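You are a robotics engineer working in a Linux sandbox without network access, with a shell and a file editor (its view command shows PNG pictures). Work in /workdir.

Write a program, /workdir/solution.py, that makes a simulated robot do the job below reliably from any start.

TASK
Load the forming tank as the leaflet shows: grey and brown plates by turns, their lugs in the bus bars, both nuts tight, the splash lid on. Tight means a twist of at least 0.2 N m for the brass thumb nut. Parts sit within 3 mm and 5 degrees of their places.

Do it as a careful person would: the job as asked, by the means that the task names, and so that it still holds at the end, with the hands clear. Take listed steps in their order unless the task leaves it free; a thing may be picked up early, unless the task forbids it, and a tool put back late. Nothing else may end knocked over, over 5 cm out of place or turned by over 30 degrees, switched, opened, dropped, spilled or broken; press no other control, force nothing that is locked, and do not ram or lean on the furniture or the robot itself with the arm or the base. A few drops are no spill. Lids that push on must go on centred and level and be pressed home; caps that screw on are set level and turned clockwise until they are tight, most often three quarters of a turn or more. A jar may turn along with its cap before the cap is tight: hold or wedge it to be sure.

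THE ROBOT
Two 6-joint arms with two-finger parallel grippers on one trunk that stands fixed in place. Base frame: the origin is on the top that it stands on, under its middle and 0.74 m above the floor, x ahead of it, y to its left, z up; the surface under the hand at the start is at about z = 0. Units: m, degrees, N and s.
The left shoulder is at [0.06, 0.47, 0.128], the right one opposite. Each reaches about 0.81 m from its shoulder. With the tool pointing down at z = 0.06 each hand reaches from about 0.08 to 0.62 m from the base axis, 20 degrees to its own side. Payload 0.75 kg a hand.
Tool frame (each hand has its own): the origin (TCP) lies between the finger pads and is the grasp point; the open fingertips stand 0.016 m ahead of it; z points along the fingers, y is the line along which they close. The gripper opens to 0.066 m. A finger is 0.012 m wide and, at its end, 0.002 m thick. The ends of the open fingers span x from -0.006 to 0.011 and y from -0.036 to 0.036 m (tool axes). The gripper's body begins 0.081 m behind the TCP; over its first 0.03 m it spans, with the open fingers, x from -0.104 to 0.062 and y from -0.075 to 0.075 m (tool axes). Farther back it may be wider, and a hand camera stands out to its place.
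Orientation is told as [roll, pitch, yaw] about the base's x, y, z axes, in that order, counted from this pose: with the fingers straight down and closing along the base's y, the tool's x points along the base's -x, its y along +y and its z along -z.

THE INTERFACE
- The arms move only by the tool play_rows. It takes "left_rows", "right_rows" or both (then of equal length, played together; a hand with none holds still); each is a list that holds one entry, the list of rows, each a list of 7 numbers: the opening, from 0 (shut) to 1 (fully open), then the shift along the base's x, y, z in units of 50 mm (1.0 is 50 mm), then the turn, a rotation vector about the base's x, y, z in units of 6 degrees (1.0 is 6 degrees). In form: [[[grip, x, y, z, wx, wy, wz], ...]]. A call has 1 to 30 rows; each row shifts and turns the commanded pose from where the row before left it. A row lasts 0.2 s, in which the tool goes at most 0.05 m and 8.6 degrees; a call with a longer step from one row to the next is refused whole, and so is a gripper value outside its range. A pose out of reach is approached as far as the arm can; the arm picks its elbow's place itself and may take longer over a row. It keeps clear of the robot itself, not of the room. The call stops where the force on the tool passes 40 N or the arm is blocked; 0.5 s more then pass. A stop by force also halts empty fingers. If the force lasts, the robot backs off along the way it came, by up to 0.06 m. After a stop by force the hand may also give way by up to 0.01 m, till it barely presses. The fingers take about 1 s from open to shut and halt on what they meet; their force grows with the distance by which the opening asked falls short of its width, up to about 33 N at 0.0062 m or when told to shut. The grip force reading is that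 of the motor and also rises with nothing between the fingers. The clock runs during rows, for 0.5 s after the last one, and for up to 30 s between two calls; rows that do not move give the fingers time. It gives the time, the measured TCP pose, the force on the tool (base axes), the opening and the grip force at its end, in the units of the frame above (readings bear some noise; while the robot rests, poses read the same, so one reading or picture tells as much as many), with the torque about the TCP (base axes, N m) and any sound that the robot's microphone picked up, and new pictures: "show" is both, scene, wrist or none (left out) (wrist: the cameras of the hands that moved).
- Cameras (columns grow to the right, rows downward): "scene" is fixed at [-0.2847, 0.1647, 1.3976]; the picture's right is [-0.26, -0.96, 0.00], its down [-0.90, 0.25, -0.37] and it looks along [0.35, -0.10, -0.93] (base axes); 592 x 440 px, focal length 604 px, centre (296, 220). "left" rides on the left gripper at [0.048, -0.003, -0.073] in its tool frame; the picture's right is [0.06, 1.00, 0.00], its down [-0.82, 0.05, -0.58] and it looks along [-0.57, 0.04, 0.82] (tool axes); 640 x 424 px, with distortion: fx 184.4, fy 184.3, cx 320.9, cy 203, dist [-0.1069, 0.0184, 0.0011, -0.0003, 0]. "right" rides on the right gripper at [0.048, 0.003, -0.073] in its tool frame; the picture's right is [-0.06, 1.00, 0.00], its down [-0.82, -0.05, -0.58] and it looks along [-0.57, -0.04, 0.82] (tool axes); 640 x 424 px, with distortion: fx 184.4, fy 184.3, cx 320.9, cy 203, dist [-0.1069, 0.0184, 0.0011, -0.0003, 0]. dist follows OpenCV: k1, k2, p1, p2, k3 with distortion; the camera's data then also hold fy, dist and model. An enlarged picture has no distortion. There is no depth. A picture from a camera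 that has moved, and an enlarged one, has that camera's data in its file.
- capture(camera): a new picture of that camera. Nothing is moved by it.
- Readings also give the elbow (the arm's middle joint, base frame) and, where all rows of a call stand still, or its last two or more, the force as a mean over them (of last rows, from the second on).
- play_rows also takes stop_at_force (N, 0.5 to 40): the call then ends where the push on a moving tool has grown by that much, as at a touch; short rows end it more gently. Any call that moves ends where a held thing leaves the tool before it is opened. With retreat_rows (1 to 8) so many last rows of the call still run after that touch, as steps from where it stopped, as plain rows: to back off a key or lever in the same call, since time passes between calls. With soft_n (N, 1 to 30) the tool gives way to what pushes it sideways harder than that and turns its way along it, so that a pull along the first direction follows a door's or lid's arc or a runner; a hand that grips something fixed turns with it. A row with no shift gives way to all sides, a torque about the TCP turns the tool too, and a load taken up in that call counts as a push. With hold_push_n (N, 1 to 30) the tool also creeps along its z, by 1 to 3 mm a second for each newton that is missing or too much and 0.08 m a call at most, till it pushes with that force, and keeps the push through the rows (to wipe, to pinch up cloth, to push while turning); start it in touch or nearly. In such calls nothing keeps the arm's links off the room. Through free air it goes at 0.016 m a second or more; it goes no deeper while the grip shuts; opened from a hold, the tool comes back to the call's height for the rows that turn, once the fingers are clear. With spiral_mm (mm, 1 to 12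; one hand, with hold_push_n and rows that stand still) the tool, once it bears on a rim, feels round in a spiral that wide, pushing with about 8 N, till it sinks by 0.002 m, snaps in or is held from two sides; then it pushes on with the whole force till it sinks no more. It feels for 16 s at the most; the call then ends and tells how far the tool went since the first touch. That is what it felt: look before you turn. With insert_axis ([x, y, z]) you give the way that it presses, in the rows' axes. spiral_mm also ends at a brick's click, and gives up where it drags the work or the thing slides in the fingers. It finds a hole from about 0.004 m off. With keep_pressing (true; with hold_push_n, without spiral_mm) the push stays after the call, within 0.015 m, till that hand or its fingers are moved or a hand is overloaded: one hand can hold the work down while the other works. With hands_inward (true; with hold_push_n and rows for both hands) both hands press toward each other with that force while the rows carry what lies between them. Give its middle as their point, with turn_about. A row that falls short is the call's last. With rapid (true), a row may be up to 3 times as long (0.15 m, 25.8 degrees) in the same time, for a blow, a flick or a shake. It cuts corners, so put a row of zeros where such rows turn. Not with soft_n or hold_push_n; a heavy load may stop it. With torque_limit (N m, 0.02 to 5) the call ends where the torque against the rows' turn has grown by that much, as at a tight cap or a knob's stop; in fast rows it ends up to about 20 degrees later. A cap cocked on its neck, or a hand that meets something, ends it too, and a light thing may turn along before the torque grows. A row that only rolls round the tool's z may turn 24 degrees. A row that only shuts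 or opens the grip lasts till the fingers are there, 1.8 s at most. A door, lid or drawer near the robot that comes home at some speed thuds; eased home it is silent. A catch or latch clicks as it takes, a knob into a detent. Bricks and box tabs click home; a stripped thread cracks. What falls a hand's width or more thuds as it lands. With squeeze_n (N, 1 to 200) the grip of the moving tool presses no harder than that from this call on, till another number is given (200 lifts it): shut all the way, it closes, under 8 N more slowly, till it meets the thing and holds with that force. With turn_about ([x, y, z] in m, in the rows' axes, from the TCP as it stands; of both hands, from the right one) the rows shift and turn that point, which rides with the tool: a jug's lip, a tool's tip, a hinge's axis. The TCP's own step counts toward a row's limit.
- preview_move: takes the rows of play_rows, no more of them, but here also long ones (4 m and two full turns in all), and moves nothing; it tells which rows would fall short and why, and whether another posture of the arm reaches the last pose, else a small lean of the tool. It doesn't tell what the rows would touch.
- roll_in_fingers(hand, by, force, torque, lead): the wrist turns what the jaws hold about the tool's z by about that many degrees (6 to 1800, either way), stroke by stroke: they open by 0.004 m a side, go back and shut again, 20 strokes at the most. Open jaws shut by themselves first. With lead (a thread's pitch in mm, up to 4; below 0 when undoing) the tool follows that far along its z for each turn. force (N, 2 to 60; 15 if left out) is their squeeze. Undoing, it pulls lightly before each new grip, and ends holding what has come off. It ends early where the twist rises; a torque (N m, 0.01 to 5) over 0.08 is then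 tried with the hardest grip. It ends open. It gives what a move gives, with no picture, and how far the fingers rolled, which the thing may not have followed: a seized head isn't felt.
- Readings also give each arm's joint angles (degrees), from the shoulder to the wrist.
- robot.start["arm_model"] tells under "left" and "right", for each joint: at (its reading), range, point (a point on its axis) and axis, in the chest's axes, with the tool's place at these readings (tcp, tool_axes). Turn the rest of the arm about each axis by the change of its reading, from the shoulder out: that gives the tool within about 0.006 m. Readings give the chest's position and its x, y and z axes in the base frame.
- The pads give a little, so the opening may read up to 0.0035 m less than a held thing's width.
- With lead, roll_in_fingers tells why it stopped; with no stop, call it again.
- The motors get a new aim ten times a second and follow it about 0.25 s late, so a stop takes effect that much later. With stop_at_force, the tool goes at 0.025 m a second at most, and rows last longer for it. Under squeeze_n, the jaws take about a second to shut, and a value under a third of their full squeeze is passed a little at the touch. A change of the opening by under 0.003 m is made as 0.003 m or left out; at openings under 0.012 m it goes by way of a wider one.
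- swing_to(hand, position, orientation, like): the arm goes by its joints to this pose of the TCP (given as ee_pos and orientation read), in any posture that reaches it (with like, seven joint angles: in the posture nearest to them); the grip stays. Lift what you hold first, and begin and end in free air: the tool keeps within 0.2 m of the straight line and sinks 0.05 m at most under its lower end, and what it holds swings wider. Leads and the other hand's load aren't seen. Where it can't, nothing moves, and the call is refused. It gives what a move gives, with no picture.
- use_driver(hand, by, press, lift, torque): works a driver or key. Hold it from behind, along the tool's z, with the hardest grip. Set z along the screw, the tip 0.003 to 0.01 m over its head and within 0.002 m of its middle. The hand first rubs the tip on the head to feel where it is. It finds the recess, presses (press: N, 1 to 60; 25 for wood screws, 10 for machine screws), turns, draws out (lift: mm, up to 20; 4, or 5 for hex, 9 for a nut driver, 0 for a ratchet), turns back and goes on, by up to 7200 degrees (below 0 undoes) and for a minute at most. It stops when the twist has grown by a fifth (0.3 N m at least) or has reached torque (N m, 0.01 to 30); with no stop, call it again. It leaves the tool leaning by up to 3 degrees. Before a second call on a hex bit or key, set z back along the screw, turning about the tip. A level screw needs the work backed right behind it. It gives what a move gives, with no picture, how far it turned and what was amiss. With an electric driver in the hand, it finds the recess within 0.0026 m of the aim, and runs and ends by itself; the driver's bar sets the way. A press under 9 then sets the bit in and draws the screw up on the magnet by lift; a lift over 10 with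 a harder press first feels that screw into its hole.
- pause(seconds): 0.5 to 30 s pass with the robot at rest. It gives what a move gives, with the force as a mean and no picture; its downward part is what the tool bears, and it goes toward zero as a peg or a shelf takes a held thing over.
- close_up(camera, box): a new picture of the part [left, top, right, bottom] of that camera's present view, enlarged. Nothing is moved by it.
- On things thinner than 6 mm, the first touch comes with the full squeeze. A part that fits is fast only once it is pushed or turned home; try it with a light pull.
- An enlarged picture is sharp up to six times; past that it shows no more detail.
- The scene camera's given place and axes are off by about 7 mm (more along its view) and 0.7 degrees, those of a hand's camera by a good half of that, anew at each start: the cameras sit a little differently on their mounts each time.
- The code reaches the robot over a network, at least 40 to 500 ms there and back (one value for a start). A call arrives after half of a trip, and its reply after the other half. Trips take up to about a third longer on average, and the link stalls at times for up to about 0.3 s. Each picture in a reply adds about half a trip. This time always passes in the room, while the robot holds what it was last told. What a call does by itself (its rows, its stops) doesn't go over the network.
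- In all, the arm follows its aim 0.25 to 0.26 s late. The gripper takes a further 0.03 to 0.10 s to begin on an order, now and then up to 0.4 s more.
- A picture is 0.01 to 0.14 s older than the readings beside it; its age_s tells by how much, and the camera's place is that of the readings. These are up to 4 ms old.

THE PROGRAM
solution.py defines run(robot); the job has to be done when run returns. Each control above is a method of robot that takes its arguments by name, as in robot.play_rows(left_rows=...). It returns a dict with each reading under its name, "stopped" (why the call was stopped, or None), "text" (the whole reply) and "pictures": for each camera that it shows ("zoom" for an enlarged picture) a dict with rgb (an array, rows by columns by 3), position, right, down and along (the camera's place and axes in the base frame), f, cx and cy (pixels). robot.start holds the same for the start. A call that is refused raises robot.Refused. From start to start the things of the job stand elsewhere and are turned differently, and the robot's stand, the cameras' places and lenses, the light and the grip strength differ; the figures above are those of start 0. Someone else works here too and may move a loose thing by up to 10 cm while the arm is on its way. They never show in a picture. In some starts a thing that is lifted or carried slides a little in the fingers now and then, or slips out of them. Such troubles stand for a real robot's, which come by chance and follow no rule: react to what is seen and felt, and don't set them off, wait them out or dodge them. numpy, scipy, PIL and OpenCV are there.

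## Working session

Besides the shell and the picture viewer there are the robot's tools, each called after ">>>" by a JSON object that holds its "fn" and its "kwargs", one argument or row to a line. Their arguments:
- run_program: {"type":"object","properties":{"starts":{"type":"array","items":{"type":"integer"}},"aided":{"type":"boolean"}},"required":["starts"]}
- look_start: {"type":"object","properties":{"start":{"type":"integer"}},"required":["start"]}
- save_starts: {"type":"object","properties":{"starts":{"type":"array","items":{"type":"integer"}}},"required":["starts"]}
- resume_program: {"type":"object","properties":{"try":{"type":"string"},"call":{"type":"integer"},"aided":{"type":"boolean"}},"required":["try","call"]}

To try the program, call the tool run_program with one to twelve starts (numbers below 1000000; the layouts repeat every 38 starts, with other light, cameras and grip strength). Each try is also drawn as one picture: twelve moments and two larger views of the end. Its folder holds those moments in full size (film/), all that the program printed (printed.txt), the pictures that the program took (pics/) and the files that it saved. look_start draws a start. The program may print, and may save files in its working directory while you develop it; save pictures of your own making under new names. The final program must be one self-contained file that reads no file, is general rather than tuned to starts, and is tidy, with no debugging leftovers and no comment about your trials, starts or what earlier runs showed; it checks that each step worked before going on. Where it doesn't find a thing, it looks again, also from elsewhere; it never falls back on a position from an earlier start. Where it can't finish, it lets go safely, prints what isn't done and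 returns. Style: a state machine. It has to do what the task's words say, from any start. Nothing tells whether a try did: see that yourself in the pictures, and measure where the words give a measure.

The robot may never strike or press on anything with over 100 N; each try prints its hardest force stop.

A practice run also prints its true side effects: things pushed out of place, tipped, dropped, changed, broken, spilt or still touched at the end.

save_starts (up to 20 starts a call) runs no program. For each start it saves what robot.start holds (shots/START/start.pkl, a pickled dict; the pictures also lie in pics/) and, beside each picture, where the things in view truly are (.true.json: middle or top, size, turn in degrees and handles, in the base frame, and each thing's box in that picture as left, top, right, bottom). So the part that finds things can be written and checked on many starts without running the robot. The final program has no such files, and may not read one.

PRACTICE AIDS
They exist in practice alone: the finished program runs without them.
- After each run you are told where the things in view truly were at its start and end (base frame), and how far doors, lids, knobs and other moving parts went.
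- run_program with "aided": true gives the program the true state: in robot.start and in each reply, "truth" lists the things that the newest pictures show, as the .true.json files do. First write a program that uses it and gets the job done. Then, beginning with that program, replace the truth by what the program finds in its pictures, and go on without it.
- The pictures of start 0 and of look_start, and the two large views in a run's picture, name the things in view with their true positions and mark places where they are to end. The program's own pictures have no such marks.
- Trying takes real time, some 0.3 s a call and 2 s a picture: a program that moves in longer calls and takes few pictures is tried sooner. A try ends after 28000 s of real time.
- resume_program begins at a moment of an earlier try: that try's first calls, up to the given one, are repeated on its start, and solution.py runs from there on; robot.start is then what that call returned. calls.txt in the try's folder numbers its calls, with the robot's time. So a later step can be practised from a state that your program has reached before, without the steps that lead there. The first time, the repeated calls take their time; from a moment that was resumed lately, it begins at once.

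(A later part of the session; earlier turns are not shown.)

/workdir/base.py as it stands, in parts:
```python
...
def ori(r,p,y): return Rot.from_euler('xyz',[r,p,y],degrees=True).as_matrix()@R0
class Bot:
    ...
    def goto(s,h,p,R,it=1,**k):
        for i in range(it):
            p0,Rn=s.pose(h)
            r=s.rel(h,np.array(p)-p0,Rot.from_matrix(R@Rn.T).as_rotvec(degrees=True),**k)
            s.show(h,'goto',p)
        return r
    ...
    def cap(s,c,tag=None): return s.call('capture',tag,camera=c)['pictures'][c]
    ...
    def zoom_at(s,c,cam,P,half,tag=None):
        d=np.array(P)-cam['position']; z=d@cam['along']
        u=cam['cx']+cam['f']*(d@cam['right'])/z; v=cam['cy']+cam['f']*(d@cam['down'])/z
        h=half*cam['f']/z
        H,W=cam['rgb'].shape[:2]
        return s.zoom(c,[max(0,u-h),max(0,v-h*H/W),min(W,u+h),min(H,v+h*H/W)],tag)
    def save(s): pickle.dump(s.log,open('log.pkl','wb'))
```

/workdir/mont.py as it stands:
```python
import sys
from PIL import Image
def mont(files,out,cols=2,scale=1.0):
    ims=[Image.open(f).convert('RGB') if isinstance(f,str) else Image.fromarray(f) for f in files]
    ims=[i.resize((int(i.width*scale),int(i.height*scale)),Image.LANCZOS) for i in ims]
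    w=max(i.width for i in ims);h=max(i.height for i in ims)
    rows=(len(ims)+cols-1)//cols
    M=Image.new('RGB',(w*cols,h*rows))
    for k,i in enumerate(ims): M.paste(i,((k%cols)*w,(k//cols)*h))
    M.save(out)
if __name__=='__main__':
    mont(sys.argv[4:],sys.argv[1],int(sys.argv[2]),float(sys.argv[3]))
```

>>> {"fn": "run_program", "kwargs": {
  "starts": [1],
  "aided": true
}}

```text
start 1: the program ran to its end; ended at 59 s after 67 calls; force stops 0; side effects: none; picture: runs/005_start1/film.png
truly, at the start (base frame, m): small negative plate middle [0.305, 0.256, 0.058], turned -90.0 degrees; small negative plate middle [0.305, 0.225, 0.058], turned 90.0 degrees; small negative plate middle [0.305, 0.188, 0.058], turned -90.0 degrees; small negative plate middle [0.305, 0.154, 0.058], turned 90.0 degrees; small negative plate middle [0.305, 0.123, 0.058], turned -90.0 degrees; small positive plate middle [0.305, -0.271, 0.058], turned -90.0 degrees; small positive plate middle [0.305, -0.302, 0.058], turned 90.0 degrees; small positive plate middle [0.305, -0.339, 0.058], turned -90.0 degrees; small positive plate middle [0.305, -0.373, 0.058], turned 90.0 degrees; red bus bar middle [0.172, -0.337, 0.008], turned 76.0 degrees; blue bus bar middle [0.162, 0.272, 0.008], turned -116.0 degrees; splash lid middle [0.195, -0.103, 0.02], turned 86.0 degrees; brass thumb nut middle [0.252, -0.458, 0.008], turned -166.0 degrees; brass thumb nut middle [0.401, -0.429, 0.008], turned -104.0 degrees
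truly, at the end (base frame, m): small negative plate middle [0.305, 0.256, 0.058], turned -90.0 degrees; small negative plate middle [0.305, 0.225, 0.058], turned 90.0 degrees; small negative plate middle [0.305, 0.188, 0.058], turned -90.0 degrees; small negative plate middle [0.305, 0.154, 0.058], turned 90.0 degrees; small negative plate middle [0.305, 0.123, 0.058], turned -90.0 degrees; small positive plate middle [0.305, -0.271, 0.058], turned -90.0 degrees; small positive plate middle [0.305, -0.302, 0.058], turned 90.0 degrees; small positive plate middle [0.305, -0.339, 0.058], turned -90.0 degrees; small positive plate middle [0.305, -0.373, 0.058], turned 90.0 degrees; red bus bar middle [0.172, -0.337, 0.008], turned 76.0 degrees; blue bus bar middle [0.162, 0.272, 0.008], turned -116.0 degrees; splash lid middle [0.195, -0.103, 0.02], turned 86.0 degrees; brass thumb nut middle [0.252, -0.458, 0.008], turned -166.0 degrees; brass thumb nut middle [0.401, -0.429, 0.008], turned -104.0 degrees; tank leaflet middle [0.56, -0.044, 0.133], turned -79.0 degrees
022] [-0.1, -0.6, -14.8] F [-1.5, 4.4, -0.6] w 0.0659 0.0 [-2.2 60.5  2.2]
goto left t 57.4 [0.3024, -0.0167, 0.2011] [-0.6, -0.6, -22.8] F [0.6, -0.3, 1.1] w 0.0659 0.1 [-2.6 57.8  1.1]
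goto left t 58.5 [0.3012, -0.0167, 0.1982] [-0.5, -0.1, -30.6] F [-2.9, 3.7, -1.2] w 0.0659 0.0 [-3.8 57.8 -1.8]
t: 57.4
left_ee_pos: [0.3024, -0.0167, 0.2011]
left_orientation: [-0.6, -0.6, -22.8]
left_wrist_force: [0.6, -0.3, 1.1]
left_moment: [0.14, 0.0, 0.05]
left_grip_width: 0.0659
left_grip_force: 0.1
left_joint angles: [63.5, 51.5, 0.0, 12.3, 0.1, 115.5, 40.7]
left_elbow: [0.1811, 0.227, 0.2681]
left hand out of reach, approached as far as the arm can: row 2 (row 2: the arm is stretched; short by 0.005 m and 8.0 degrees)
right_ee_pos: [0.2811, -0.4203, 0.269]
right_orientation: [0.1, 0.4, 0.0]
right_wrist_force: [0.3, -0.2, 0.3]
right_moment: [0.04, 0.05, 0.05]
right_grip_width: 0.0659
right_grip_force: 0.1
right_joint angles: [12.6, -24.2, 0.0, 106.0, 0.2, 98.6, 12.6]
right_elbow: [-0.0071, -0.4849, 0.426]
left joints allow a turn about the tool's z of: [210.0, -130.0]
chest position: [-0.0001, -0.0001, 0.1279]
chest axes: [[1.0, 0.0, 0.0], [0.0, 1.0, 0.0], [0.0, 0.0, 1.0]]
[('play_rows', 1.2), ('play_rows', 3.1), ('play_rows', 1.1), ('play_rows', 1.2), ('play_rows', 2.2), ('play_rows', 1.0), ('play_rows', 1.0), ('capture', 1.3), ('close_up', 1.0), ('close_up', 0.9), ('play_rows', 1.1), ('play_rows', 2.1), ('play_rows', 1.6), ('play_rows', 1.0), ('capture', 1.2), ('close_up', 1.0), ('play_rows', 1.0), ('play_rows', 0.8), ('play_rows', 0.6), ('capture', 1.1), ('close_up', 0.9), ('play_rows', 2.3), ('capture', 1.4), ('close_up', 1.0), ('play_rows', 2.8), ('capture', 1.2), ('close_up', 0.9), ('play_rows', 1.0), ('play_rows', 0.7), ('play_rows', 0.8), ('play_rows', 1.4), ('play_rows', 0.9), ('play_rows', 1.0), ('play_rows', 0.8), ('play_rows', 0.6), ('play_rows', 0.7), ('play_rows', 1.3), ('play_rows', 0.6), ('play_rows', 0.6), ('play_rows', 0.6), ('play_rows', 0.6),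 ('play_rows', 0.9), ('play_rows', 1.4), ('play_rows', 0.9), ('play_rows', 1.1), ('play_rows', 0.9), ('play_rows', 0.9), ('play_rows', 0.9), ('play_rows', 1.3), ('play_rows', 0.9), ('play_rows', 0.8), ('play_rows', 1.1), ('play_rows', 0.6), ('play_rows', 0.6), ('play_rows', 1.4), ('play_rows', 1.2), ('play_rows', 1.0), ('play_rows', 0.8), ('play_rows', 0.6), ('pause', 2.5), ('play_rows', 1.6), ('capture', 1.1), ('play_rows', 1.0), ('play_rows', 1.0), ('play_rows', 1.4), ('capture', 1.3), ('close_up', 1.1)]
```

```bash
cd /workdir; d=$(ls -d runs/* | tail -1); echo $d; cat $d/printed.txt; ls $d $d/pics
```

```text
runs/005_start1
/workdir/runs/005_start1 ['.link', 'solution.py', 'printed.txt', 'pics'] True
['Refused', 'start']
goto right t 1.0 [0.2827, -0.419, 0.2693] [0.1, 0.6, 0.0] F [5.1, 0.5, 1.9] w 0.0659 0.0 [ 2.7  1.  -0.7]
goto left t 3.6 [0.3034, 0.1931, 0.2489] [0.7, -0.2, -0.2] F [-4.4, 4.8, -3.7] w 0.0659 0.2 [-1.6  3.1 -1.1]
goto left t 4.5 [0.3044, 0.1894, 0.2499] [0.2, -0.1, -0.1] F [-4.3, 5.9, -2.8] w 0.0659 0.0 [-0.6 -0.6 -0.1]
goto left t 5.4 [0.3045, 0.1892, 0.25] [0.1, -0.1, 0.0] F [-3.5, 5.0, -3.3] w 0.0659 0.1 [-0.5 -0.8  0. ]
t: 5.4
left_ee_pos: [0.3045, 0.1892, 0.25]
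left_orientation: [0.1, -0.1, 0.0]
left_wrist_force: [-3.5, 5.0, -3.3]
left_moment: [0.09, 0.01, -0.02]
left_grip_width: 0.0659
left_grip_force: 0.1
left_joint angles: [49.0, 2.7, 0.0, 82.6, -0.1, 94.8, 48.9]
left_elbow: [0.1081, 0.4149, 0.4252]
right_ee_pos: [0.2824, -0.4195, 0.2689]
right_orientation: [0.1, 0.7, 0.0]
right_wrist_force: [3.7, 0.9, 2.0]
right_moment: [-0.05, 0.07, -0.02]
right_grip_width: 0.0659
right_grip_force: 0.0
right_joint angles: [12.6, -23.8, 0.0, 105.8, 0.2, 98.7, 12.6]
right_elbow: [-0.005, -0.4849, 0.427]
left joints allow a turn about the tool's z of: [220.0, -120.0]
chest position: [-0.0001, -0.0001, 0.1279]
chest axes: [[1.0, 0.0, 0.0], [0.0, 1.0, 0.0], [0.0, 0.0, 1.0]]
goto left t 6.8 [0.3073, 0.1906, 0.1672] [-0.4, -0.5, 0.2] F [-0.1, -0.2, 2.3] w 0.0659 0.1 [2.3 0.6 7.2]
goto left t 7.7 [0.306, 0.1908, 0.1602] [-0.2, 0.1, 0.2] F [0.7, -0.8, 2.4] w 0.0659 0.0 [1.  0.8 0.2]
goto left t 8.5 [0.3062, 0.19, 0.1593] [-0.1, 0.1, 0.2] F [0.4, -0.6, 2.8] w 0.0659 0.1 [ 1.2  0.  -0.7]
goto left t 10.2 [0.3024, 0.1876, 0.2063] [1.3, 1.4, -0.2] F [0.6, -0.5, -2.7] w 0.0659 0.1 [ -2.6  -2.4 -13.7]
goto left t 12.4 [0.3052, -0.0016, 0.2209] [-0.3, -0.6, -0.2] F [-3.5, 4.8, -1.2] w 0.0659 0.0 [ 0.2 72.9  0.9]
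goto left t 13.2 [0.3054, -0.0023, 0.2204] [-0.3, -0.6, -0.1] F [-3.3, 4.9, -1.2] w 0.0659 0.0 [ 0.4 72.2  0.4]
goto left t 14.1 [0.3054, -0.0025, 0.2198] [-0.2, -0.6, -0.1] F [-2.4, 4.1, -0.5] w 0.0659 0.0 [ 0.4 72.  -0.2]
goto left t 15.3 [0.3027, -0.0069, 0.213] [0.0, -0.5, -0.1] F [-2.2, 4.1, 0.3] w 0.0659 0.1 [-2.3 67.6 63. ]
goto left t 16.1 [0.3034, -0.0093, 0.2118] [-0.3, -0.7, 0.0] F [-1.0, 2.2, 1.4] w 0.0659 0.1 [-1.6 65.2 61.8]
goto left t 16.9 [0.3018, -0.0119, 0.2071] [-0.2, -0.6, -0.1] F [-1.2, 3.0, 1.3] w 0.0659 0.0 [-3.2 62.6 57.1]
y+.5 left t 23.7 [0.3025, -0.0133, 0.2046] [-0.2, -0.6, -0.1] F [0.1, -0.9, 0.8] w 0.026 0.0 
y+.5 left t 24.5 [0.3026, -0.0134, 0.1916] [1.0, 0.0, -0.1] F [4.0, -8.7, 0.2] w 0.026 0.2 
y+.5 left t 25.3 [0.3018, -0.0117, 0.1876] [1.8, 0.4, -0.1] F [1.2, -3.0, -2.3] w 0.026 0.1 
y+.5 left t 26.2 [0.302, -0.0125, 0.1918] [1.0, 0.0, -0.1] F [5.3, -12.4, 3.3] w 0.026 0.0 
y+.5 left t 27.0 [0.3022, -0.0124, 0.1913] [1.0, 0.0, -0.1] F [6.8, -13.1, 3.1] w 0.026 0.0 
y+.5 left t 27.8 [0.3018, -0.0115, 0.1919] [1.1, 0.0, -0.1] F [6.8, -14.1, 3.2] w 0.026 0.1 
y+.5 left t 28.7 [0.3018, -0.0114, 0.192] [1.1, 0.0, -0.1] F [6.3, -13.1, 3.4] w 0.026 0.1 
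y+.5 left t 29.5 [0.3016, -0.0105, 0.1912] [1.0, 0.0, -0.1] F [6.5, -14.2, 4.7] w 0.026 0.1 
y-.5 left t 30.4 [0.3008, -0.01, 0.1967] [0.6, -0.2, -0.1] F [-2.3, 3.7, -3.5] w 0.026 0.1 
y-.5 left t 31.4 [0.3011, -0.0097, 0.2049] [-0.1, -0.6, -0.1] F [-4.0, 7.5, -2.3] w 0.026 0.2 
y-.5 left t 32.3 [0.3011, -0.0098, 0.2048] [-0.1, -0.6, -0.1] F [-1.9, 2.6, -1.1] w 0.026 0.0 
y-.5 left t 33.1 [0.3013, -0.0104, 0.2049] [-0.1, -0.6, -0.1] F [-4.7, 11.1, -3.9] w 0.026 0.1 
y-.5 left t 33.9 [0.3013, -0.0105, 0.2049] [-0.2, -0.6, -0.1] F [-4.5, 9.4, -3.6] w 0.026 0.0 
y-.5 left t 34.7 [0.3018, -0.0113, 0.2053] [-0.2, -0.6, -0.1] F [-5.5, 8.0, -3.0] w 0.026 0.1 
y-.5 left t 35.6 [0.3021, -0.0117, 0.2045] [-0.2, -0.6, -0.1] F [-3.7, 7.7, -3.1] w 0.026 0.0 
y-.5 left t 36.4 [0.3023, -0.0121, 0.2046] [-0.1, -0.6, -0.1] F [-3.2, 6.7, -2.9] w 0.026 0.0 
z+1 left t 37.2 [0.3021, -0.0115, 0.2059] [-0.1, -0.6, -0.1] F [-2.9, 6.4, -1.7] w 0.026 0.0 
z+1 left t 38.2 [0.3019, -0.0122, 0.2073] [-0.3, -0.6, -0.1] F [-2.1, 3.8, 0.5] w 0.026 0.1 
z+1 left t 39.1 [0.302, -0.0124, 0.2077] [-0.4, -0.7, -0.1] F [-1.3, 2.3, 1.2] w 0.026 0.1 
z+1 left t 39.9 [0.302, -0.0125, 0.2077] [-0.3, -0.7, -0.1] F [-0.9, -0.3, 0.4] w 0.026 0.1 
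z+1 left t 40.7 [0.302, -0.0124, 0.2074] [-0.3, -0.6, -0.1] F [0.2, -1.2, -0.2] w 0.026 0.2 
z+1 left t 41.6 [0.302, -0.0124, 0.2073] [-0.3, -0.6, -0.1] F [0.2, 0.2, -0.4] w 0.026 0.0 
z+1 left t 42.4 [0.302, -0.0124, 0.2072] [-0.3, -0.6, -0.1] F [1.0, -0.4, 0.0] w 0.026 0.1 
z+1 left t 43.2 [0.3018, -0.0111, 0.2073] [-0.1, -0.5, -0.1] F [-0.8, 0.7, -0.2] w 0.026 0.0 
z-1 left t 44.3 [0.3022, -0.012, 0.1967] [0.9, 0.0, -0.1] F [3.4, -7.8, -0.9] w 0.026 0.0 
z-1 left t 45.2 [0.3022, -0.0117, 0.1957] [0.8, -0.1, -0.1] F [6.0, -10.7, 3.4] w 0.026 0.0 
z-1 left t 46.0 [0.3021, -0.0116, 0.1954] [0.8, -0.1, -0.1] F [6.0, -12.5, 2.6] w 0.026 0.1 
z-1 left t 46.8 [0.3022, -0.0117, 0.194] [0.8, -0.1, -0.1] F [6.8, -12.5, 3.2] w 0.026 0.0 
z-1 left t 47.8 [0.3023, -0.0117, 0.1937] [0.8, -0.1, -0.1] F [6.5, -13.2, 2.5] w 0.026 0.0 
z-1 left t 48.8 [0.3021, -0.0114, 0.1921] [0.9, 0.0, -0.1] F [1.2, -3.1, -1.6] w 0.026 0.0 
z-1 left t 49.7 [0.3021, -0.0117, 0.1904] [0.8, -0.1, -0.1] F [6.5, -12.8, 3.4] w 0.026 0.0 
z-1 left t 50.5 [0.302, -0.0113, 0.1906] [0.8, -0.1, -0.1] F [4.7, -9.1, 1.8] w 0.026 0.0 
pause left t 54.1 [0.3022, -0.0115, 0.1965] [0.3, -0.4, -0.1] F [-1.0, 5.2, -3.4] w 0.026 0.1 
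goto left t 55.2 [0.3027, -0.0136, 0.2025] [-0.2, -0.5, -7.1] F [-3.3, 5.3, -1.4] w 0.0659 0.0 [-2.3 60.9  2.5]
goto left t 56.4 [0.3028, -0.014, 0.2022] [-0.1, -0.6, -14.8] F [-1.5, 4.4, -0.6] w 0.0659 0.0 [-2.2 60.5  2.2]
goto left t 57.4 [0.3024, -0.0167, 0.2011] [-0.6, -0.6, -22.8] F [0.6, -0.3, 1.1] w 0.0659 0.1 [-2.6 57.8  1.1]
goto left t 58.5 [0.3012, -0.0167, 0.1982] [-0.5, -0.1, -30.6] F [-2.9, 3.7, -1.2] w 0.0659 0.0 [-3.8 57.8 -1.8]
t: 57.4
left_ee_pos: [0.3024, -0.0167, 0.2011]
left_orientation: [-0.6, -0.6, -22.8]
left_wrist_force: [0.6, -0.3, 1.1]
left_moment: [0.14, 0.0, 0.05]
left_grip_width: 0.0659
left_grip_force: 0.1
left_joint angles: [63.5, 51.5, 0.0, 12.3, 0.1, 115.5, 40.7]
left_elbow: [0.1811, 0.227, 0.2681]
left hand out of reach, approached as far as the arm can: row 2 (row 2: the arm is stretched; short by 0.005 m and 8.0 degrees)
right_ee_pos: [0.2811, -0.4203, 0.269]
right_orientation: [0.1, 0.4, 0.0]
right_wrist_force: [0.3, -0.2, 0.3]
right_moment: [0.04, 0.05, 0.05]
right_grip_width: 0.0659
right_grip_force: 0.1
right_joint angles: [12.6, -24.2, 0.0, 106.0, 0.2, 98.6, 12.6]
right_elbow: [-0.0071, -0.4849, 0.426]
left joints allow a turn about the tool's z of: [210.0, -130.0]
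chest position: [-0.0001, -0.0001, 0.1279]
chest axes: [[1.0, 0.0, 0.0], [0.0, 1.0, 0.0], [0.0, 0.0, 1.0]]
[('play_rows', 1.2), ('play_rows', 3.1), ('play_rows', 1.1), ('play_rows', 1.2), ('play_rows', 2.2), ('play_rows', 1.0), ('play_rows', 1.0), ('capture', 1.3), ('close_up', 1.0), ('close_up', 0.9), ('play_rows', 1.1), ('play_rows', 2.1), ('play_rows', 1.6), ('play_rows', 1.0), ('capture', 1.2), ('close_up', 1.0), ('play_rows', 1.0), ('play_rows', 0.8), ('play_rows', 0.6), ('capture', 1.1), ('close_up', 0.9), ('play_rows', 2.3), ('capture', 1.4), ('close_up', 1.0), ('play_rows', 2.8), ('capture', 1.2), ('close_up', 0.9), ('play_rows', 1.0), ('play_rows', 0.7), ('play_rows', 0.8), ('play_rows', 1.4), ('play_rows', 0.9), ('play_rows', 1.0), ('play_rows', 0.8), ('play_rows', 0.6), ('play_rows', 0.7), ('play_rows', 1.3), ('play_rows', 0.6), ('play_rows', 0.6), ('play_rows', 0.6), ('play_rows', 0.6), ('play_rows', 0.9), ('play_rows', 1.4), ('play_rows', 0.9), ('play_rows', 1.1), ('play_rows', 0.9), ('play_rows', 0.9), ('play_rows', 0.9), ('play_rows', 1.3), ('play_rows', 0.9), ('play_rows', 0.8), ('play_rows', 1.1), ('play_rows', 0.6), ('play_rows', 0.6), ('play_rows', 1.4), ('play_rows', 1.2), ('play_rows', 1.0), ('play_rows', 0.8), ('play_rows', 0.6), ('pause', 2.5), ('play_rows', 1.6), ('capture', 1.1), ('play_rows', 1.0), ('play_rows', 1.0), ('play_rows', 1.4), ('capture', 1.3), ('close_up', 1.1)]
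runs/005_start1:
calls.txt
film
film.png
log.pkl
pics
printed.txt
solution.py

runs/005_start1/pics:
000_left.json
000_left.png
000_right.json
000_right.png
000_scene.json
000_scene.png
009_left.json
009_left.png
010_zoom.json
010_zoom.png
011_zoom.json
011_zoom.png
017_left.json
017_left.png
018_zoom.json
018_zoom.png
022_left.json
022_left.png
023_zoom.json
023_zoom.png
026_left.json
026_left.png
027_zoom.json
027_zoom.png
029_left.json
029_left.png
030_zoom.json
030_zoom.png
071_left.json
071_left.png
075_left.json
075_left.png
076_zoom.json
076_zoom.png
```

```bash
cd /workdir; P=runs/005_start1/pics; python3 mont.py v/a.png 3 1 $P/009_left.png $P/010_zoom.png $P/011_zoom.png $P/017_left.png $P/018_zoom.png $P/023_zoom.png $P/026_left.png $P/027_zoom.png $P/030_zoom.png; cat $P/010_zoom.json $P/011_zoom.json $P/009_left.json
```

```text
{"position": [0.2601, 0.187, 0.2307], "right": [-0.0651, 0.9979, -0.0007], "down": [0.8184, 0.0538, 0.5721], "along": [0.5709, 0.0367, -0.8202], "f": 357.0, "cx": 321.7, "cy": 307.3, "age_s": 0.019}{"position": [0.2601, 0.187, 0.2307], "right": [-0.0651, 0.9979, -0.0006], "down": [0.8185, 0.0537, 0.572], "along": [0.5709, 0.0367, -0.8203], "f": 159.7, "cx": 320.1, "cy": 201.5, "age_s": 0.023}{"position": [0.2601, 0.187, 0.2307], "right": [-0.0651, 0.9979, -0.0008], "down": [0.8184, 0.0538, 0.5722], "along": [0.571, 0.0366, -0.8202], "f": 184.4, "cx": 320.9, "cy": 203.0, "fy": 184.3, "dist": [-0.1069, 0.0184, 0.0011, -0.0003, 0], "model": "radial", "age_s": 0.038}
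```

View /workdir/v/a.png

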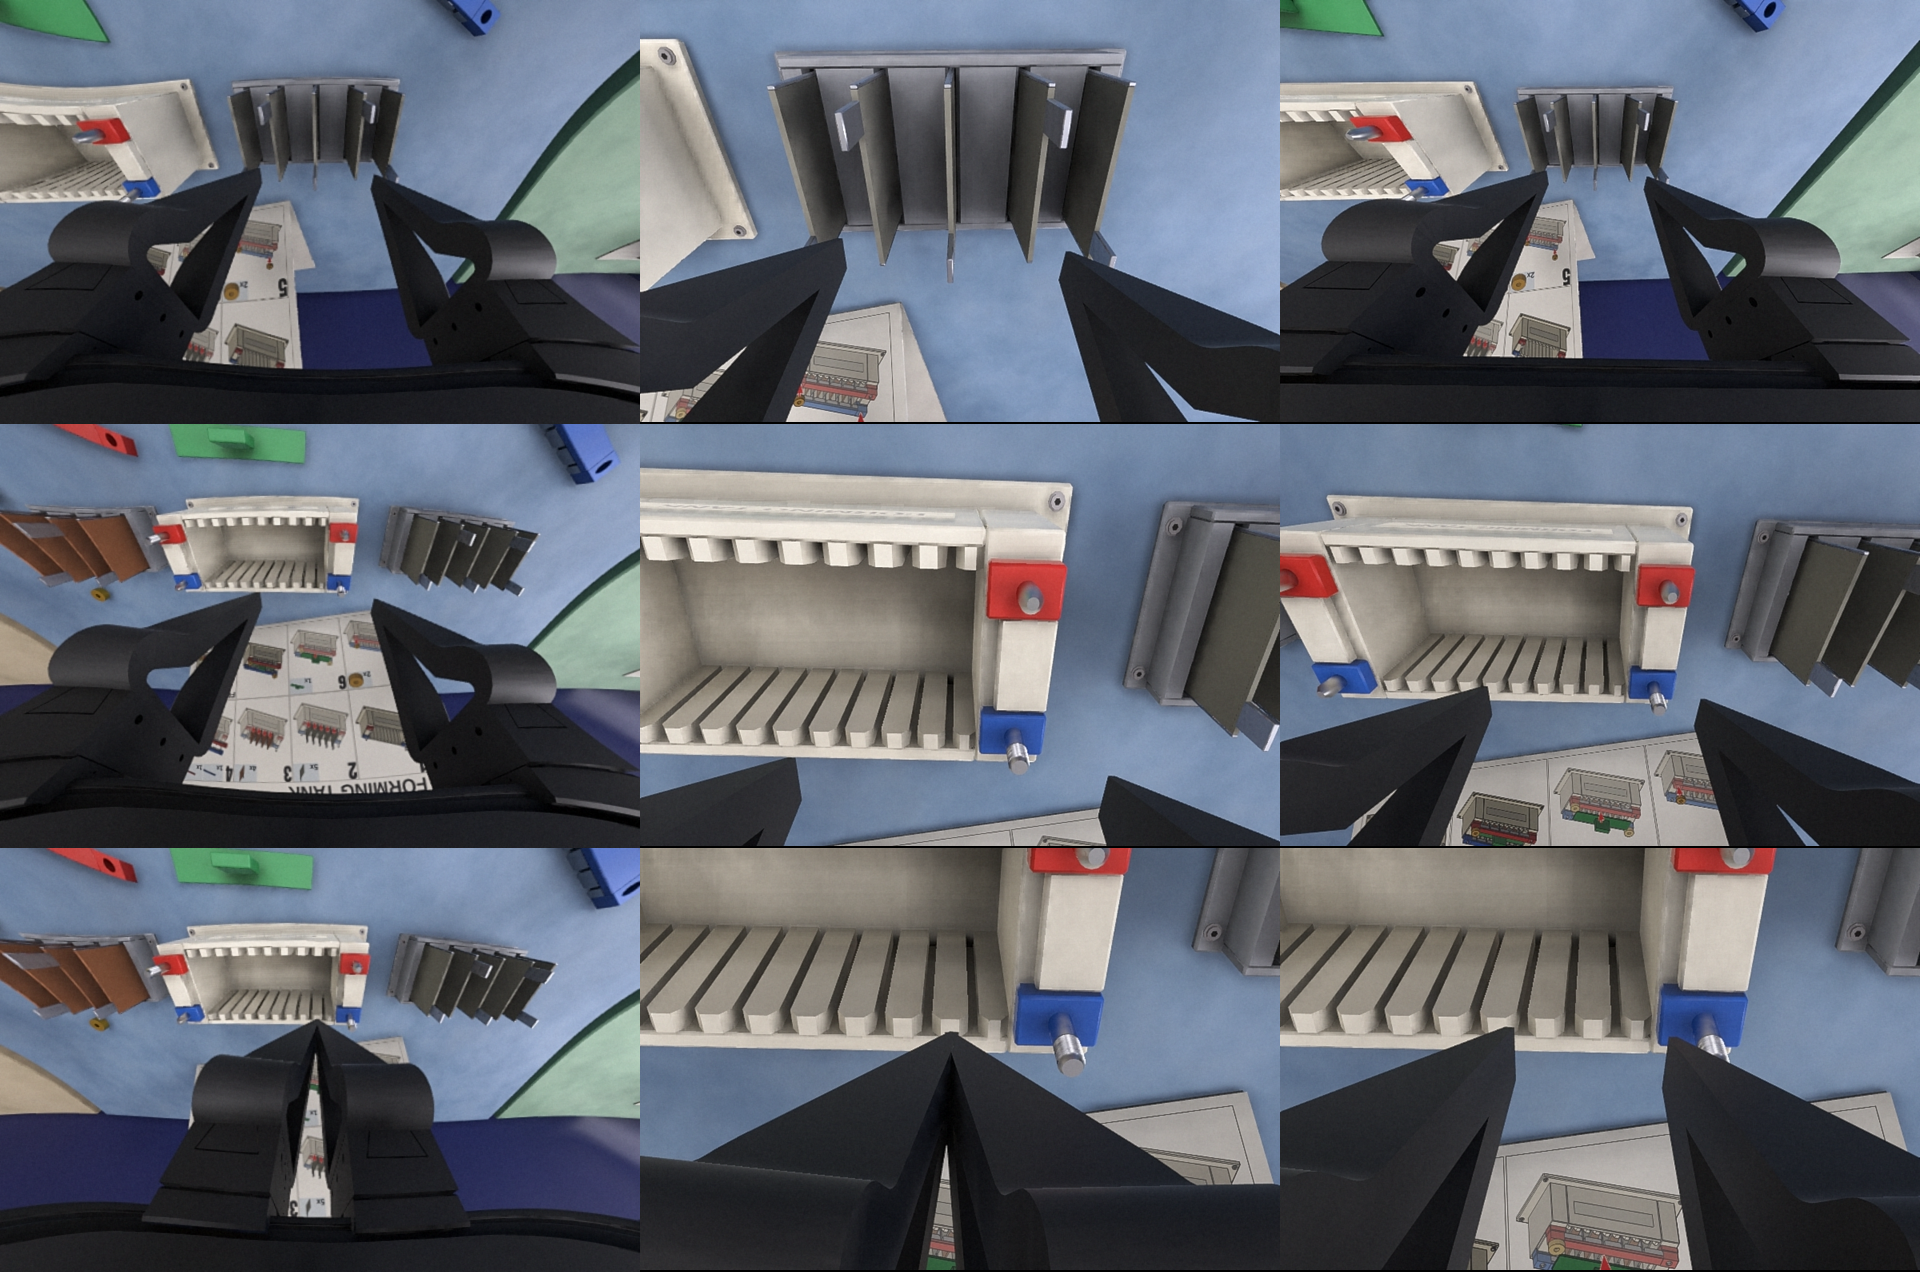

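View /workdir/runs/005_start1/film.png

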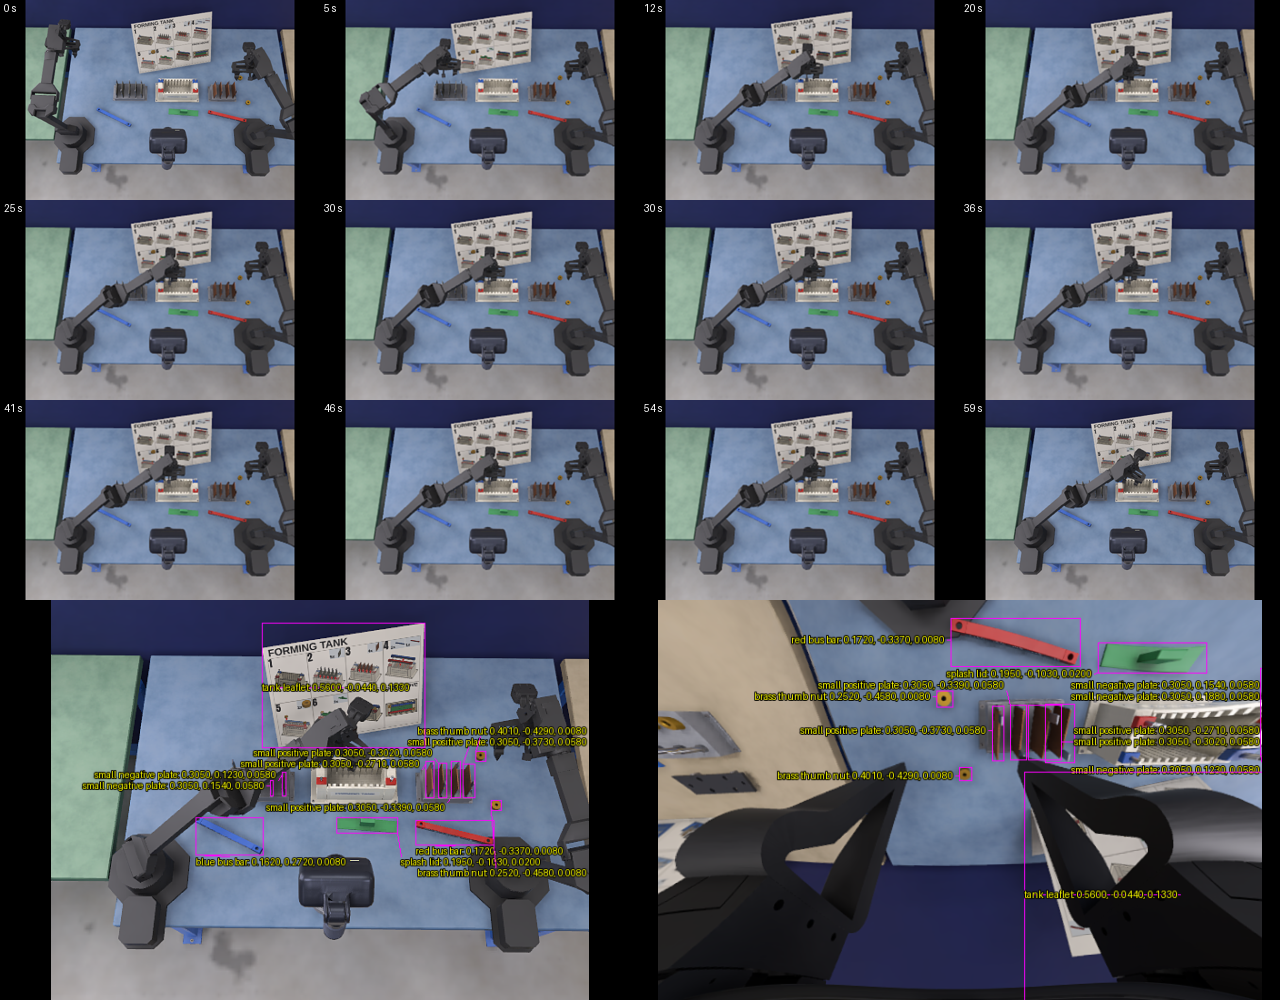

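```bash
cd /workdir; cat > k1.py <<'E'
import pickle,numpy as np
from base import *
np.set_printoptions(precision=4,suppress=True,linewidth=170)
st=pickle.load(open('shots/1/start.pkl','rb'))
for h in ('left','right'):
    m=st['arm_model'][h]
    def fk(q):
        R=np.eye(3);t=np.zeros(3);P=[];A=[]
        for i in range(7):
            a=np.array(m['axis'][i]);p=np.array(m['point'][i])
            P.append(R@p+t);A.append(R@a)
            if not a.any(): continue
            Ri=Rot.from_rotvec(a/np.linalg.norm(a)*np.radians(q[i]-m['at'][i])).as_matrix()
            t=R@(p-Ri@p)+t;R=R@Ri
        return R@np.array(m['tcp'])+t+[0,0,.128],R@np.array(m['tool_axes']).T,np.array(P),np.array(A)
    p,R,P,A=fk(np.zeros(7));print(h,p,'\n',R,'\n',P,'\n',A)
    if h=='left':
        L=pickle.load(open('runs/005_start1/log.pkl','rb'))
        for l in L[::6]:
            s=l[4];p,R,P,A=fk(s['left_joint angles'])
            print(s['left_joint angles'],(p-s['left_ee_pos'])*1000,Rot.from_matrix(R@ori(*s['left_orientation']).T).as_rotvec(degrees=True),np.linalg.norm(P[5]-P[1]))
        print(L[5][3].keys()); print(L[7][3].keys())
        print(L[-3][3]['text'])
E
python3 k1.py
cat base.py > solution.py; cat >> solution.py <<'E'
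def run(robot):
    b=Bot(robot)
    b.show=lambda *a,**k:None
    try:
        tr=robot.start['truth']
        if isinstance(tr,dict): tr=tr['things']
        pickle.dump(robot.start,open('start.pkl','wb'))
        get=lambda n:[np.array(t['centre']) for t in tr if t['name']==n]
        neg=get('small negative plate');pos=get('small positive plate')
        T=np.array([neg[0][0],(min(p[1] for p in neg)+max(p[1] for p in pos))/2,0])
        b.goto('left',[.38,.55,.27],ori(0,0,0)); b.goto('right',[.38,-.55,.27],ori(0,0,0))
        cam=b.cap('scene','scene')
        b.zoom_at('scene',cam,T+[0,0,.05],.14,'tank')
        b.zoom_at('scene',cam,T+[0,.264,.05],.12,'rackL')
        b.zoom_at('scene',cam,T+[0,-.246,.05],.11,'rackR')
        for n,r in (('red bus bar',.13),('blue bus bar',.13),('splash lid',.11),('brass thumb nut',.05)):
            b.zoom_at('scene',cam,get(n)[0],r,n)
    finally:
        b.save()
E
```

```text
left [0.1195 0.4699 0.9279] 
 [[ 1.      0.0007 -0.0008]
 [-0.0007  1.     -0.0001]
 [ 0.0008  0.0001  1.    ]] 
 [[ 0.06    0.47   -0.048 ]
 [ 0.06    0.47    0.    ]
 [ 0.06    0.47    0.    ]
 [ 0.1195  0.47    0.3001]
 [ 0.1196  0.47    0.5001]
 [ 0.1196  0.47    0.6001]
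 [ 0.1197  0.4699  0.7049]] 
 [[ 0.      0.     -1.    ]
 [ 0.      1.      0.    ]
 [ 0.      0.      0.    ]
 [ 0.      1.     -0.    ]
 [-0.      0.     -1.    ]
 [-0.0001  1.      0.    ]
 [-0.      0.0001 -1.    ]]
[0.2, -3.6, 0.0, 87.3, -0.1, 97.1, 0.2] [ 0.127  -0.1691  0.4887] [ 0.0066 -0.0435  0.0555] 0.47726100786695735
[48.6, 3.9, 0.0, 98.5, 0.2, 77.7, 48.7] [-0.2837  0.1539 -0.1823] [ 0.0501  0.0668 -0.0162] 0.438545335774803
[62.7, 48.1, 0.0, 14.9, -0.4, 116.5, 62.4] [-0.0859 -0.0372  0.1418] [0.0252 0.0044 0.0275] 0.605686223364993
[63.5, 50.2, 0.0, 13.6, -0.4, 115.8, 63.2] [ 0.0565 -0.1372 -0.0541] [0.0081 0.0511 0.022 ] 0.6058684607407269
[63.5, 51.3, 0.0, 11.8, -0.4, 116.4, 63.1] [ 0.0068 -0.0563  0.3436] [-0.0813  0.0077 -0.0742] 0.6059920704326422
[63.5, 47.8, 0.0, 21.4, -0.4, 111.6, 63.2] [ 0.2152 -0.1643  0.4554] [-0.1136 -0.0219 -0.0108] 0.6036066940442733
[63.5, 45.7, 0.0, 22.8, -0.4, 111.1, 63.2] [-0.2574 -0.2012  0.2658] [-0.0858  0.0394 -0.0096] 0.6029043410306006
[63.5, 48.5, 0.0, 17.5, -0.4, 113.7, 63.2] [-0.3898  0.0033 -0.0843] [0.0005 0.0903 0.0076] 0.6050879495583107
[63.5, 51.0, 0.0, 12.0, -0.4, 116.5, 63.1] [ 0.0685 -0.0797 -0.2703] [ 0.0186  0.0078 -0.0725] 0.6059857187691108
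[63.5, 47.4, 0.0, 21.8, -0.4, 111.5, 63.2] [-0.3218 -0.2863  0.0782] [-0.0028  0.0328 -0.0114] 0.603415209887
[63.5, 49.5, 0.0, 15.9, -0.3, 114.2, 56.2] [-0.3188 -0.1896  0.2455] [ 0.0234  0.0003 -0.0296] 0.6054930038110418
[63.5, 50.5, 0.0, 14.9, 0.4, 114.3, 33.0] [ 0.157  -0.1307 -0.1351] [ 0.0314 -0.0177 -0.0195] 0.6056862457335447
dict_keys(['stopped', 'text', 't', 'left_ee_pos', 'left_orientation', 'left_wrist_force', 'left_moment', 'left_grip_width', 'left_grip_force', 'left_joint angles', 'left_elbow', 'right_ee_pos', 'right_orientation', 'right_wrist_force', 'right_moment', 'right_grip_width', 'right_grip_force', 'right_joint angles', 'right_elbow', "left joints allow a turn about the tool's z of", 'chest position', 'chest axes', 'truth', 'pictures'])
dict_keys(['stopped', 'text', 'taken', 'truth', 'pictures'])
t: 58.5
left_ee_pos: [0.3012, -0.0167, 0.1982]
left_orientation: [-0.5, -0.1, -30.6]
left_wrist_force: [-2.9, 3.7, -1.2]
left_moment: [-0.15, -0.09, 0.03]
left_grip_width: 0.0659
left_grip_force: 0.0
left_joint angles: [63.5, 50.5, 0.0, 14.9, 0.4, 114.3, 33.0]
left_elbow: [0.1801, 0.229, 0.273]
left hand out of reach, approached as far as the arm can: row 2 (row 2: the arm is stretched; short by 0.005 m and 8.0 degrees)
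right_ee_pos: [0.2811, -0.4203, 0.269]
right_orientation: [0.1, 0.4, 0.0]
right_wrist_force: [0.9, 0.5, 0.4]
right_moment: [0.0, 0.07, 0.01]
right_grip_width: 0.0659
right_grip_force: 0.1
right_joint angles: [12.6, -24.2, 0.0, 106.0, 0.2, 98.6, 12.6]
right_elbow: [-0.0071, -0.4849, 0.426]
left joints allow a turn about the tool's z of: [200.0, -140.0]
chest position: [-0.0001, -0.0001, 0.1279]
chest axes: [[1.0, 0.0, 0.0], [0.0, 1.0, 0.0], [0.0, 0.0, 1.0]]
right [ 0.1195 -0.47    0.9277] 
 [[ 1.     -0.0008 -0.0007]
 [ 0.0008  1.     -0.0001]
 [ 0.0007 -0.      1.    ]] 
 [[ 0.06   -0.47   -0.048 ]
 [ 0.06   -0.47    0.    ]
 [ 0.06   -0.47    0.    ]
 [ 0.1196 -0.47    0.3   ]
 [ 0.1196 -0.47    0.5   ]
 [ 0.1196 -0.47    0.6   ]
 [ 0.1196 -0.47    0.7047]] 
 [[ 0.      0.      1.    ]
 [ 0.      1.      0.    ]
 [ 0.      0.      0.    ]
 [ 0.      1.      0.    ]
 [ 0.      0.      1.    ]
 [ 0.      1.      0.    ]
 [ 0.0001 -0.0001  1.    ]]
```

>>> {"fn": "run_program", "kwargs": {
  "starts": [8,21,26,32,6],
  "aided": true
}}

```text
start 8: the program ran to its end; ended at 9 s after 10 calls; force stops 0; side effects: none; picture: runs/006_start8/film.png
truly, at the start (base frame, m): small negative plate middle [0.305, 0.356, 0.058], turned -90.0 degrees; small negative plate middle [0.305, 0.325, 0.058], turned 90.0 degrees; small negative plate middle [0.305, 0.288, 0.058], turned -90.0 degrees; small negative plate middle [0.305, 0.254, 0.058], turned 90.0 degrees; small negative plate middle [0.305, 0.223, 0.058], turned -90.0 degrees; small positive plate middle [0.305, -0.171, 0.058], turned -90.0 degrees; small positive plate middle [0.305, -0.202, 0.058], turned 90.0 degrees; small positive plate middle [0.305, -0.239, 0.058], turned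 -90.0 degrees; small positive plate middle [0.305, -0.273, 0.058], turned 90.0 degrees; red bus bar middle [0.133, -0.201, 0.008], turned 113.0 degrees; blue bus bar middle [0.139, 0.298, 0.008], turned 41.0 degrees; splash lid middle [0.181, 0.029, 0.02], turned -114.0 degrees; brass thumb nut middle [0.222, -0.323, 0.008], turned -1.0 degrees; brass thumb nut middle [0.363, -0.338, 0.008], turned 140.0 degrees; tank leaflet middle [0.53, -0.029, 0.133], turned -101.0 degrees
truly, at the end (base frame, m): small negative plate middle [0.305, 0.356, 0.058], turned -90.0 degrees; small negative plate middle [0.305, 0.325, 0.058], turned 90.0 degrees; small negative plate middle [0.305, 0.288, 0.058], turned -90.0 degrees; small negative plate middle [0.305, 0.254, 0.058], turned 90.0 degrees; small negative plate middle [0.305, 0.223, 0.058], turned -90.0 degrees; small positive plate middle [0.305, -0.171, 0.058], turned -90.0 degrees; small positive plate middle [0.305, -0.202, 0.058], turned 90.0 degrees; small positive plate middle [0.305, -0.239, 0.058], turned -90.0 degrees; small positive plate middle [0.305, -0.273, 0.058], turned 90.0 degrees; red bus bar middle [0.133, -0.201, 0.008], turned 113.0 degrees; blue bus bar middle [0.139, 0.298, 0.008], turned 41.0 degrees; splash lid middle [0.181, 0.029, 0.02], turned -114.0 degrees; brass thumb nut middle [0.222, -0.323, 0.008], turned -1.0 degrees; brass thumb nut middle [0.363, -0.338, 0.008], turned 140.0 degrees; plunger stem middle [0.294, -0.897, 0.039], turned -90.0 degrees

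start 21: the program ran to its end; ended at 10 s after 10 calls; force stops 0; side effects: none; picture: runs/006_start21/film.png
truly, at the start (base frame, m): small negative plate middle [0.305, 0.357, 0.058], turned -90.0 degrees; small negative plate middle [0.305, 0.325, 0.058], turned 90.0 degrees; small negative plate middle [0.305, 0.289, 0.058], turned -90.0 degrees; small negative plate middle [0.305, 0.255, 0.058], turned 90.0 degrees; small negative plate middle [0.305, 0.223, 0.058], turned -90.0 degrees; small positive plate middle [0.305, -0.17, 0.058], turned -90.0 degrees; small positive plate middle [0.305, -0.202, 0.058], turned 90.0 degrees; small positive plate middle [0.305, -0.238, 0.058], turned -90.0 degrees; small positive plate middle [0.305, -0.272, 0.058], turned 90.0 degrees; red bus bar middle [0.145, -0.103, 0.008], turned -86.0 degrees; blue bus bar middle [0.05, 0.228, 0.008], turned 67.0 degrees; splash lid middle [0.216, -0.034, 0.02], turned -82.0 degrees; brass thumb nut middle [0.219, -0.304, 0.008], turned -103.0 degrees; brass thumb nut middle [0.444, -0.431, 0.008], turned 39.0 degrees; tank leaflet middle [0.54, 0.08, 0.133], turned -94.0 degrees
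truly, at the end (base frame, m): small negative plate middle [0.305, 0.357, 0.058], turned -90.0 degrees; small negative plate middle [0.305, 0.325, 0.058], turned 90.0 degrees; small negative plate middle [0.305, 0.289, 0.058], turned -90.0 degrees; small negative plate middle [0.305, 0.255, 0.058], turned 90.0 degrees; small negative plate middle [0.305, 0.223, 0.058], turned -90.0 degrees; small positive plate middle [0.305, -0.17, 0.058], turned -90.0 degrees; small positive plate middle [0.305, -0.202, 0.058], turned 90.0 degrees; small positive plate middle [0.305, -0.238, 0.058], turned -90.0 degrees; small positive plate middle [0.305, -0.272, 0.058], turned 90.0 degrees; red bus bar middle [0.145, -0.103, 0.008], turned -86.0 degrees; blue bus bar middle [0.05, 0.228, 0.008], turned 67.0 degrees; splash lid middle [0.216, -0.034, 0.02], turned -82.0 degrees; brass thumb nut middle [0.219, -0.304, 0.008], turned -103.0 degrees; brass thumb nut middle [0.444, -0.431, 0.008], turned 39.0 degrees; plunger stem middle [0.294, -0.897, 0.039], turned -90.0 degrees

start 26: the program ran to its end; ended at 9 s after 10 calls; force stops 0; side effects: none; picture: runs/006_start26/film.png
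truly, at the start (base frame, m): small negative plate middle [0.305, 0.356, 0.058], turned -90.0 degrees; small negative plate middle [0.305, 0.325, 0.058], turned 90.0 degrees; small negative plate middle [0.305, 0.288, 0.058], turned -90.0 degrees; small negative plate middle [0.305, 0.254, 0.058], turned 90.0 degrees; small negative plate middle [0.305, 0.223, 0.058], turned -90.0 degrees; small positive plate middle [0.305, -0.171, 0.058], turned -90.0 degrees; small positive plate middle [0.305, -0.202, 0.058], turned 90.0 degrees; small positive plate middle [0.305, -0.239, 0.058], turned -90.0 degrees; small positive plate middle [0.305, -0.273, 0.058], turned 90.0 degrees; red bus bar middle [0.121, -0.192, 0.008], turned -27.0 degrees; blue bus bar middle [0.035, 0.167, 0.008], turned 87.0 degrees; splash lid middle [0.2, -0.01, 0.02], turned -82.0 degrees; brass thumb nut middle [0.28, -0.45, 0.008], turned -78.0 degrees; brass thumb nut middle [0.467, -0.303, 0.008], turned 149.0 degrees; tank leaflet middle [0.548, -0.021, 0.133], turned -73.0 degrees
truly, at the end (base frame, m): small negative plate middle [0.305, 0.356, 0.058], turned -90.0 degrees; small negative plate middle [0.305, 0.325, 0.058], turned 90.0 degrees; small negative plate middle [0.305, 0.288, 0.058], turned -90.0 degrees; small negative plate middle [0.305, 0.254, 0.058], turned 90.0 degrees; small negative plate middle [0.305, 0.223, 0.058], turned -90.0 degrees; small positive plate middle [0.305, -0.171, 0.058], turned -90.0 degrees; small positive plate middle [0.305, -0.202, 0.058], turned 90.0 degrees; small positive plate middle [0.305, -0.239, 0.058], turned -90.0 degrees; small positive plate middle [0.305, -0.273, 0.058], turned 90.0 degrees; red bus bar middle [0.121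, -0.192, 0.008], turned -27.0 degrees; blue bus bar middle [0.035, 0.167, 0.008], turned 87.0 degrees; splash lid middle [0.2, -0.01, 0.02], turned -82.0 degrees; brass thumb nut middle [0.28, -0.45, 0.008], turned -78.0 degrees; brass thumb nut middle [0.467, -0.303, 0.008], turned 149.0 degrees; plunger stem middle [0.294, -0.897, 0.039], turned -90.0 degrees

start 32: the program ran to its end; ended at 9 s after 10 calls; force stops 0; side effects: none; picture: runs/006_start32/film.png
truly, at the start (base frame, m): small negative plate middle [0.305, 0.356, 0.058], turned -90.0 degrees; small negative plate middle [0.305, 0.325, 0.058], turned 90.0 degrees; small negative plate middle [0.305, 0.288, 0.058], turned -90.0 degrees; small negative plate middle [0.305, 0.254, 0.058], turned 90.0 degrees; small negative plate middle [0.305, 0.223, 0.058], turned -90.0 degrees; small positive plate middle [0.305, -0.171, 0.058], turned -90.0 degrees; small positive plate middle [0.305, -0.202, 0.058], turned 90.0 degrees; small positive plate middle [0.305, -0.239, 0.058], turned -90.0 degrees; small positive plate middle [0.305, -0.273, 0.058], turned 90.0 degrees; red bus bar middle [0.109, -0.248, 0.008], turned -15.0 degrees; blue bus bar middle [0.091, 0.186, 0.008], turned 116.0 degrees; splash lid middle [0.197, -0.075, 0.02], turned -96.0 degrees; brass thumb nut middle [0.311, -0.357, 0.008], turned 89.0 degrees; brass thumb nut middle [0.3, -0.408, 0.008], turned 100.0 degrees; tank leaflet middle [0.532, -0.091, 0.133], turned -77.0 degrees
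truly, at the end (base frame, m): small negative plate middle [0.305, 0.356, 0.058], turned -90.0 degrees; small negative plate middle [0.305, 0.325, 0.058], turned 90.0 degrees; small negative plate middle [0.305, 0.288, 0.058], turned -90.0 degrees; small negative plate middle [0.305, 0.254, 0.058], turned 90.0 degrees; small negative plate middle [0.305, 0.223, 0.058], turned -90.0 degrees; small positive plate middle [0.305, -0.171, 0.058], turned -90.0 degrees; small positive plate middle [0.305, -0.202, 0.058], turned 90.0 degrees; small positive plate middle [0.305, -0.239, 0.058], turned -90.0 degrees; small positive plate middle [0.305, -0.273, 0.058], turned 90.0 degrees; red bus bar middle [0.109, -0.248, 0.008], turned -15.0 degrees; blue bus bar middle [0.091, 0.186, 0.008], turned 116.0 degrees; splash lid middle [0.197, -0.075, 0.02], turned -96.0 degrees; brass thumb nut middle [0.311, -0.357, 0.008], turned 89.0 degrees; brass thumb nut middle [0.3, -0.408, 0.008], turned 100.0 degrees; plunger stem middle [0.294, -0.897, 0.039], turned -90.0 degrees

start 6: the program ran to its end; ended at 7 s after 10 calls; force stops 0; side effects: none; picture: runs/006_start6/film.png
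truly, at the start (base frame, m): small negative plate middle [0.255, 0.306, 0.058], turned -90.0 degrees; small negative plate middle [0.255, 0.275, 0.058], turned 90.0 degrees; small negative plate middle [0.255, 0.238, 0.058], turned -90.0 degrees; small negative plate middle [0.255, 0.204, 0.058], turned 90.0 degrees; small negative plate middle [0.255, 0.173, 0.058], turned -90.0 degrees; small positive plate middle [0.255, -0.221, 0.058], turned -90.0 degrees; small positive plate middle [0.255, -0.252, 0.058], turned 90.0 degrees; small positive plate middle [0.255, -0.289, 0.058], turned -90.0 degrees; small positive plate middle [0.255, -0.323, 0.058], turned 90.0 degrees; red bus bar middle [0.0, -0.161, 0.008], turned -19.0 degrees; blue bus bar middle [0.02, 0.219, 0.008], turned 117.0 degrees; splash lid middle [0.117, -0.002, 0.02], turned -96.0 degrees; brass thumb nut middle [0.289, -0.391, 0.008], turned 89.0 degrees; brass thumb nut middle [0.229, -0.438, 0.008], turned -11.0 degrees; tank leaflet middle [0.533, -0.009, 0.133], turned -102.0 degrees
truly, at the end (base frame, m): small negative plate middle [0.255, 0.306, 0.058], turned -90.0 degrees; small negative plate middle [0.255, 0.275, 0.058], turned 90.0 degrees; small negative plate middle [0.255, 0.238, 0.058], turned -90.0 degrees; small negative plate middle [0.255, 0.204, 0.058], turned 90.0 degrees; small negative plate middle [0.255, 0.173, 0.058], turned -90.0 degrees; small positive plate middle [0.255, -0.221, 0.058], turned -90.0 degrees; small positive plate middle [0.255, -0.252, 0.058], turned 90.0 degrees; small positive plate middle [0.255, -0.289, 0.058], turned -90.0 degrees; small positive plate middle [0.255, -0.323, 0.058], turned 90.0 degrees; red bus bar middle [0.0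, -0.161, 0.008], turned -19.0 degrees; blue bus bar middle [0.02, 0.219, 0.008], turned 117.0 degrees; splash lid middle [0.117, -0.002, 0.02], turned -96.0 degrees; brass thumb nut middle [0.289, -0.391, 0.008], turned 89.0 degrees; brass thumb nut middle [0.229, -0.438, 0.008], turned -11.0 degrees
```

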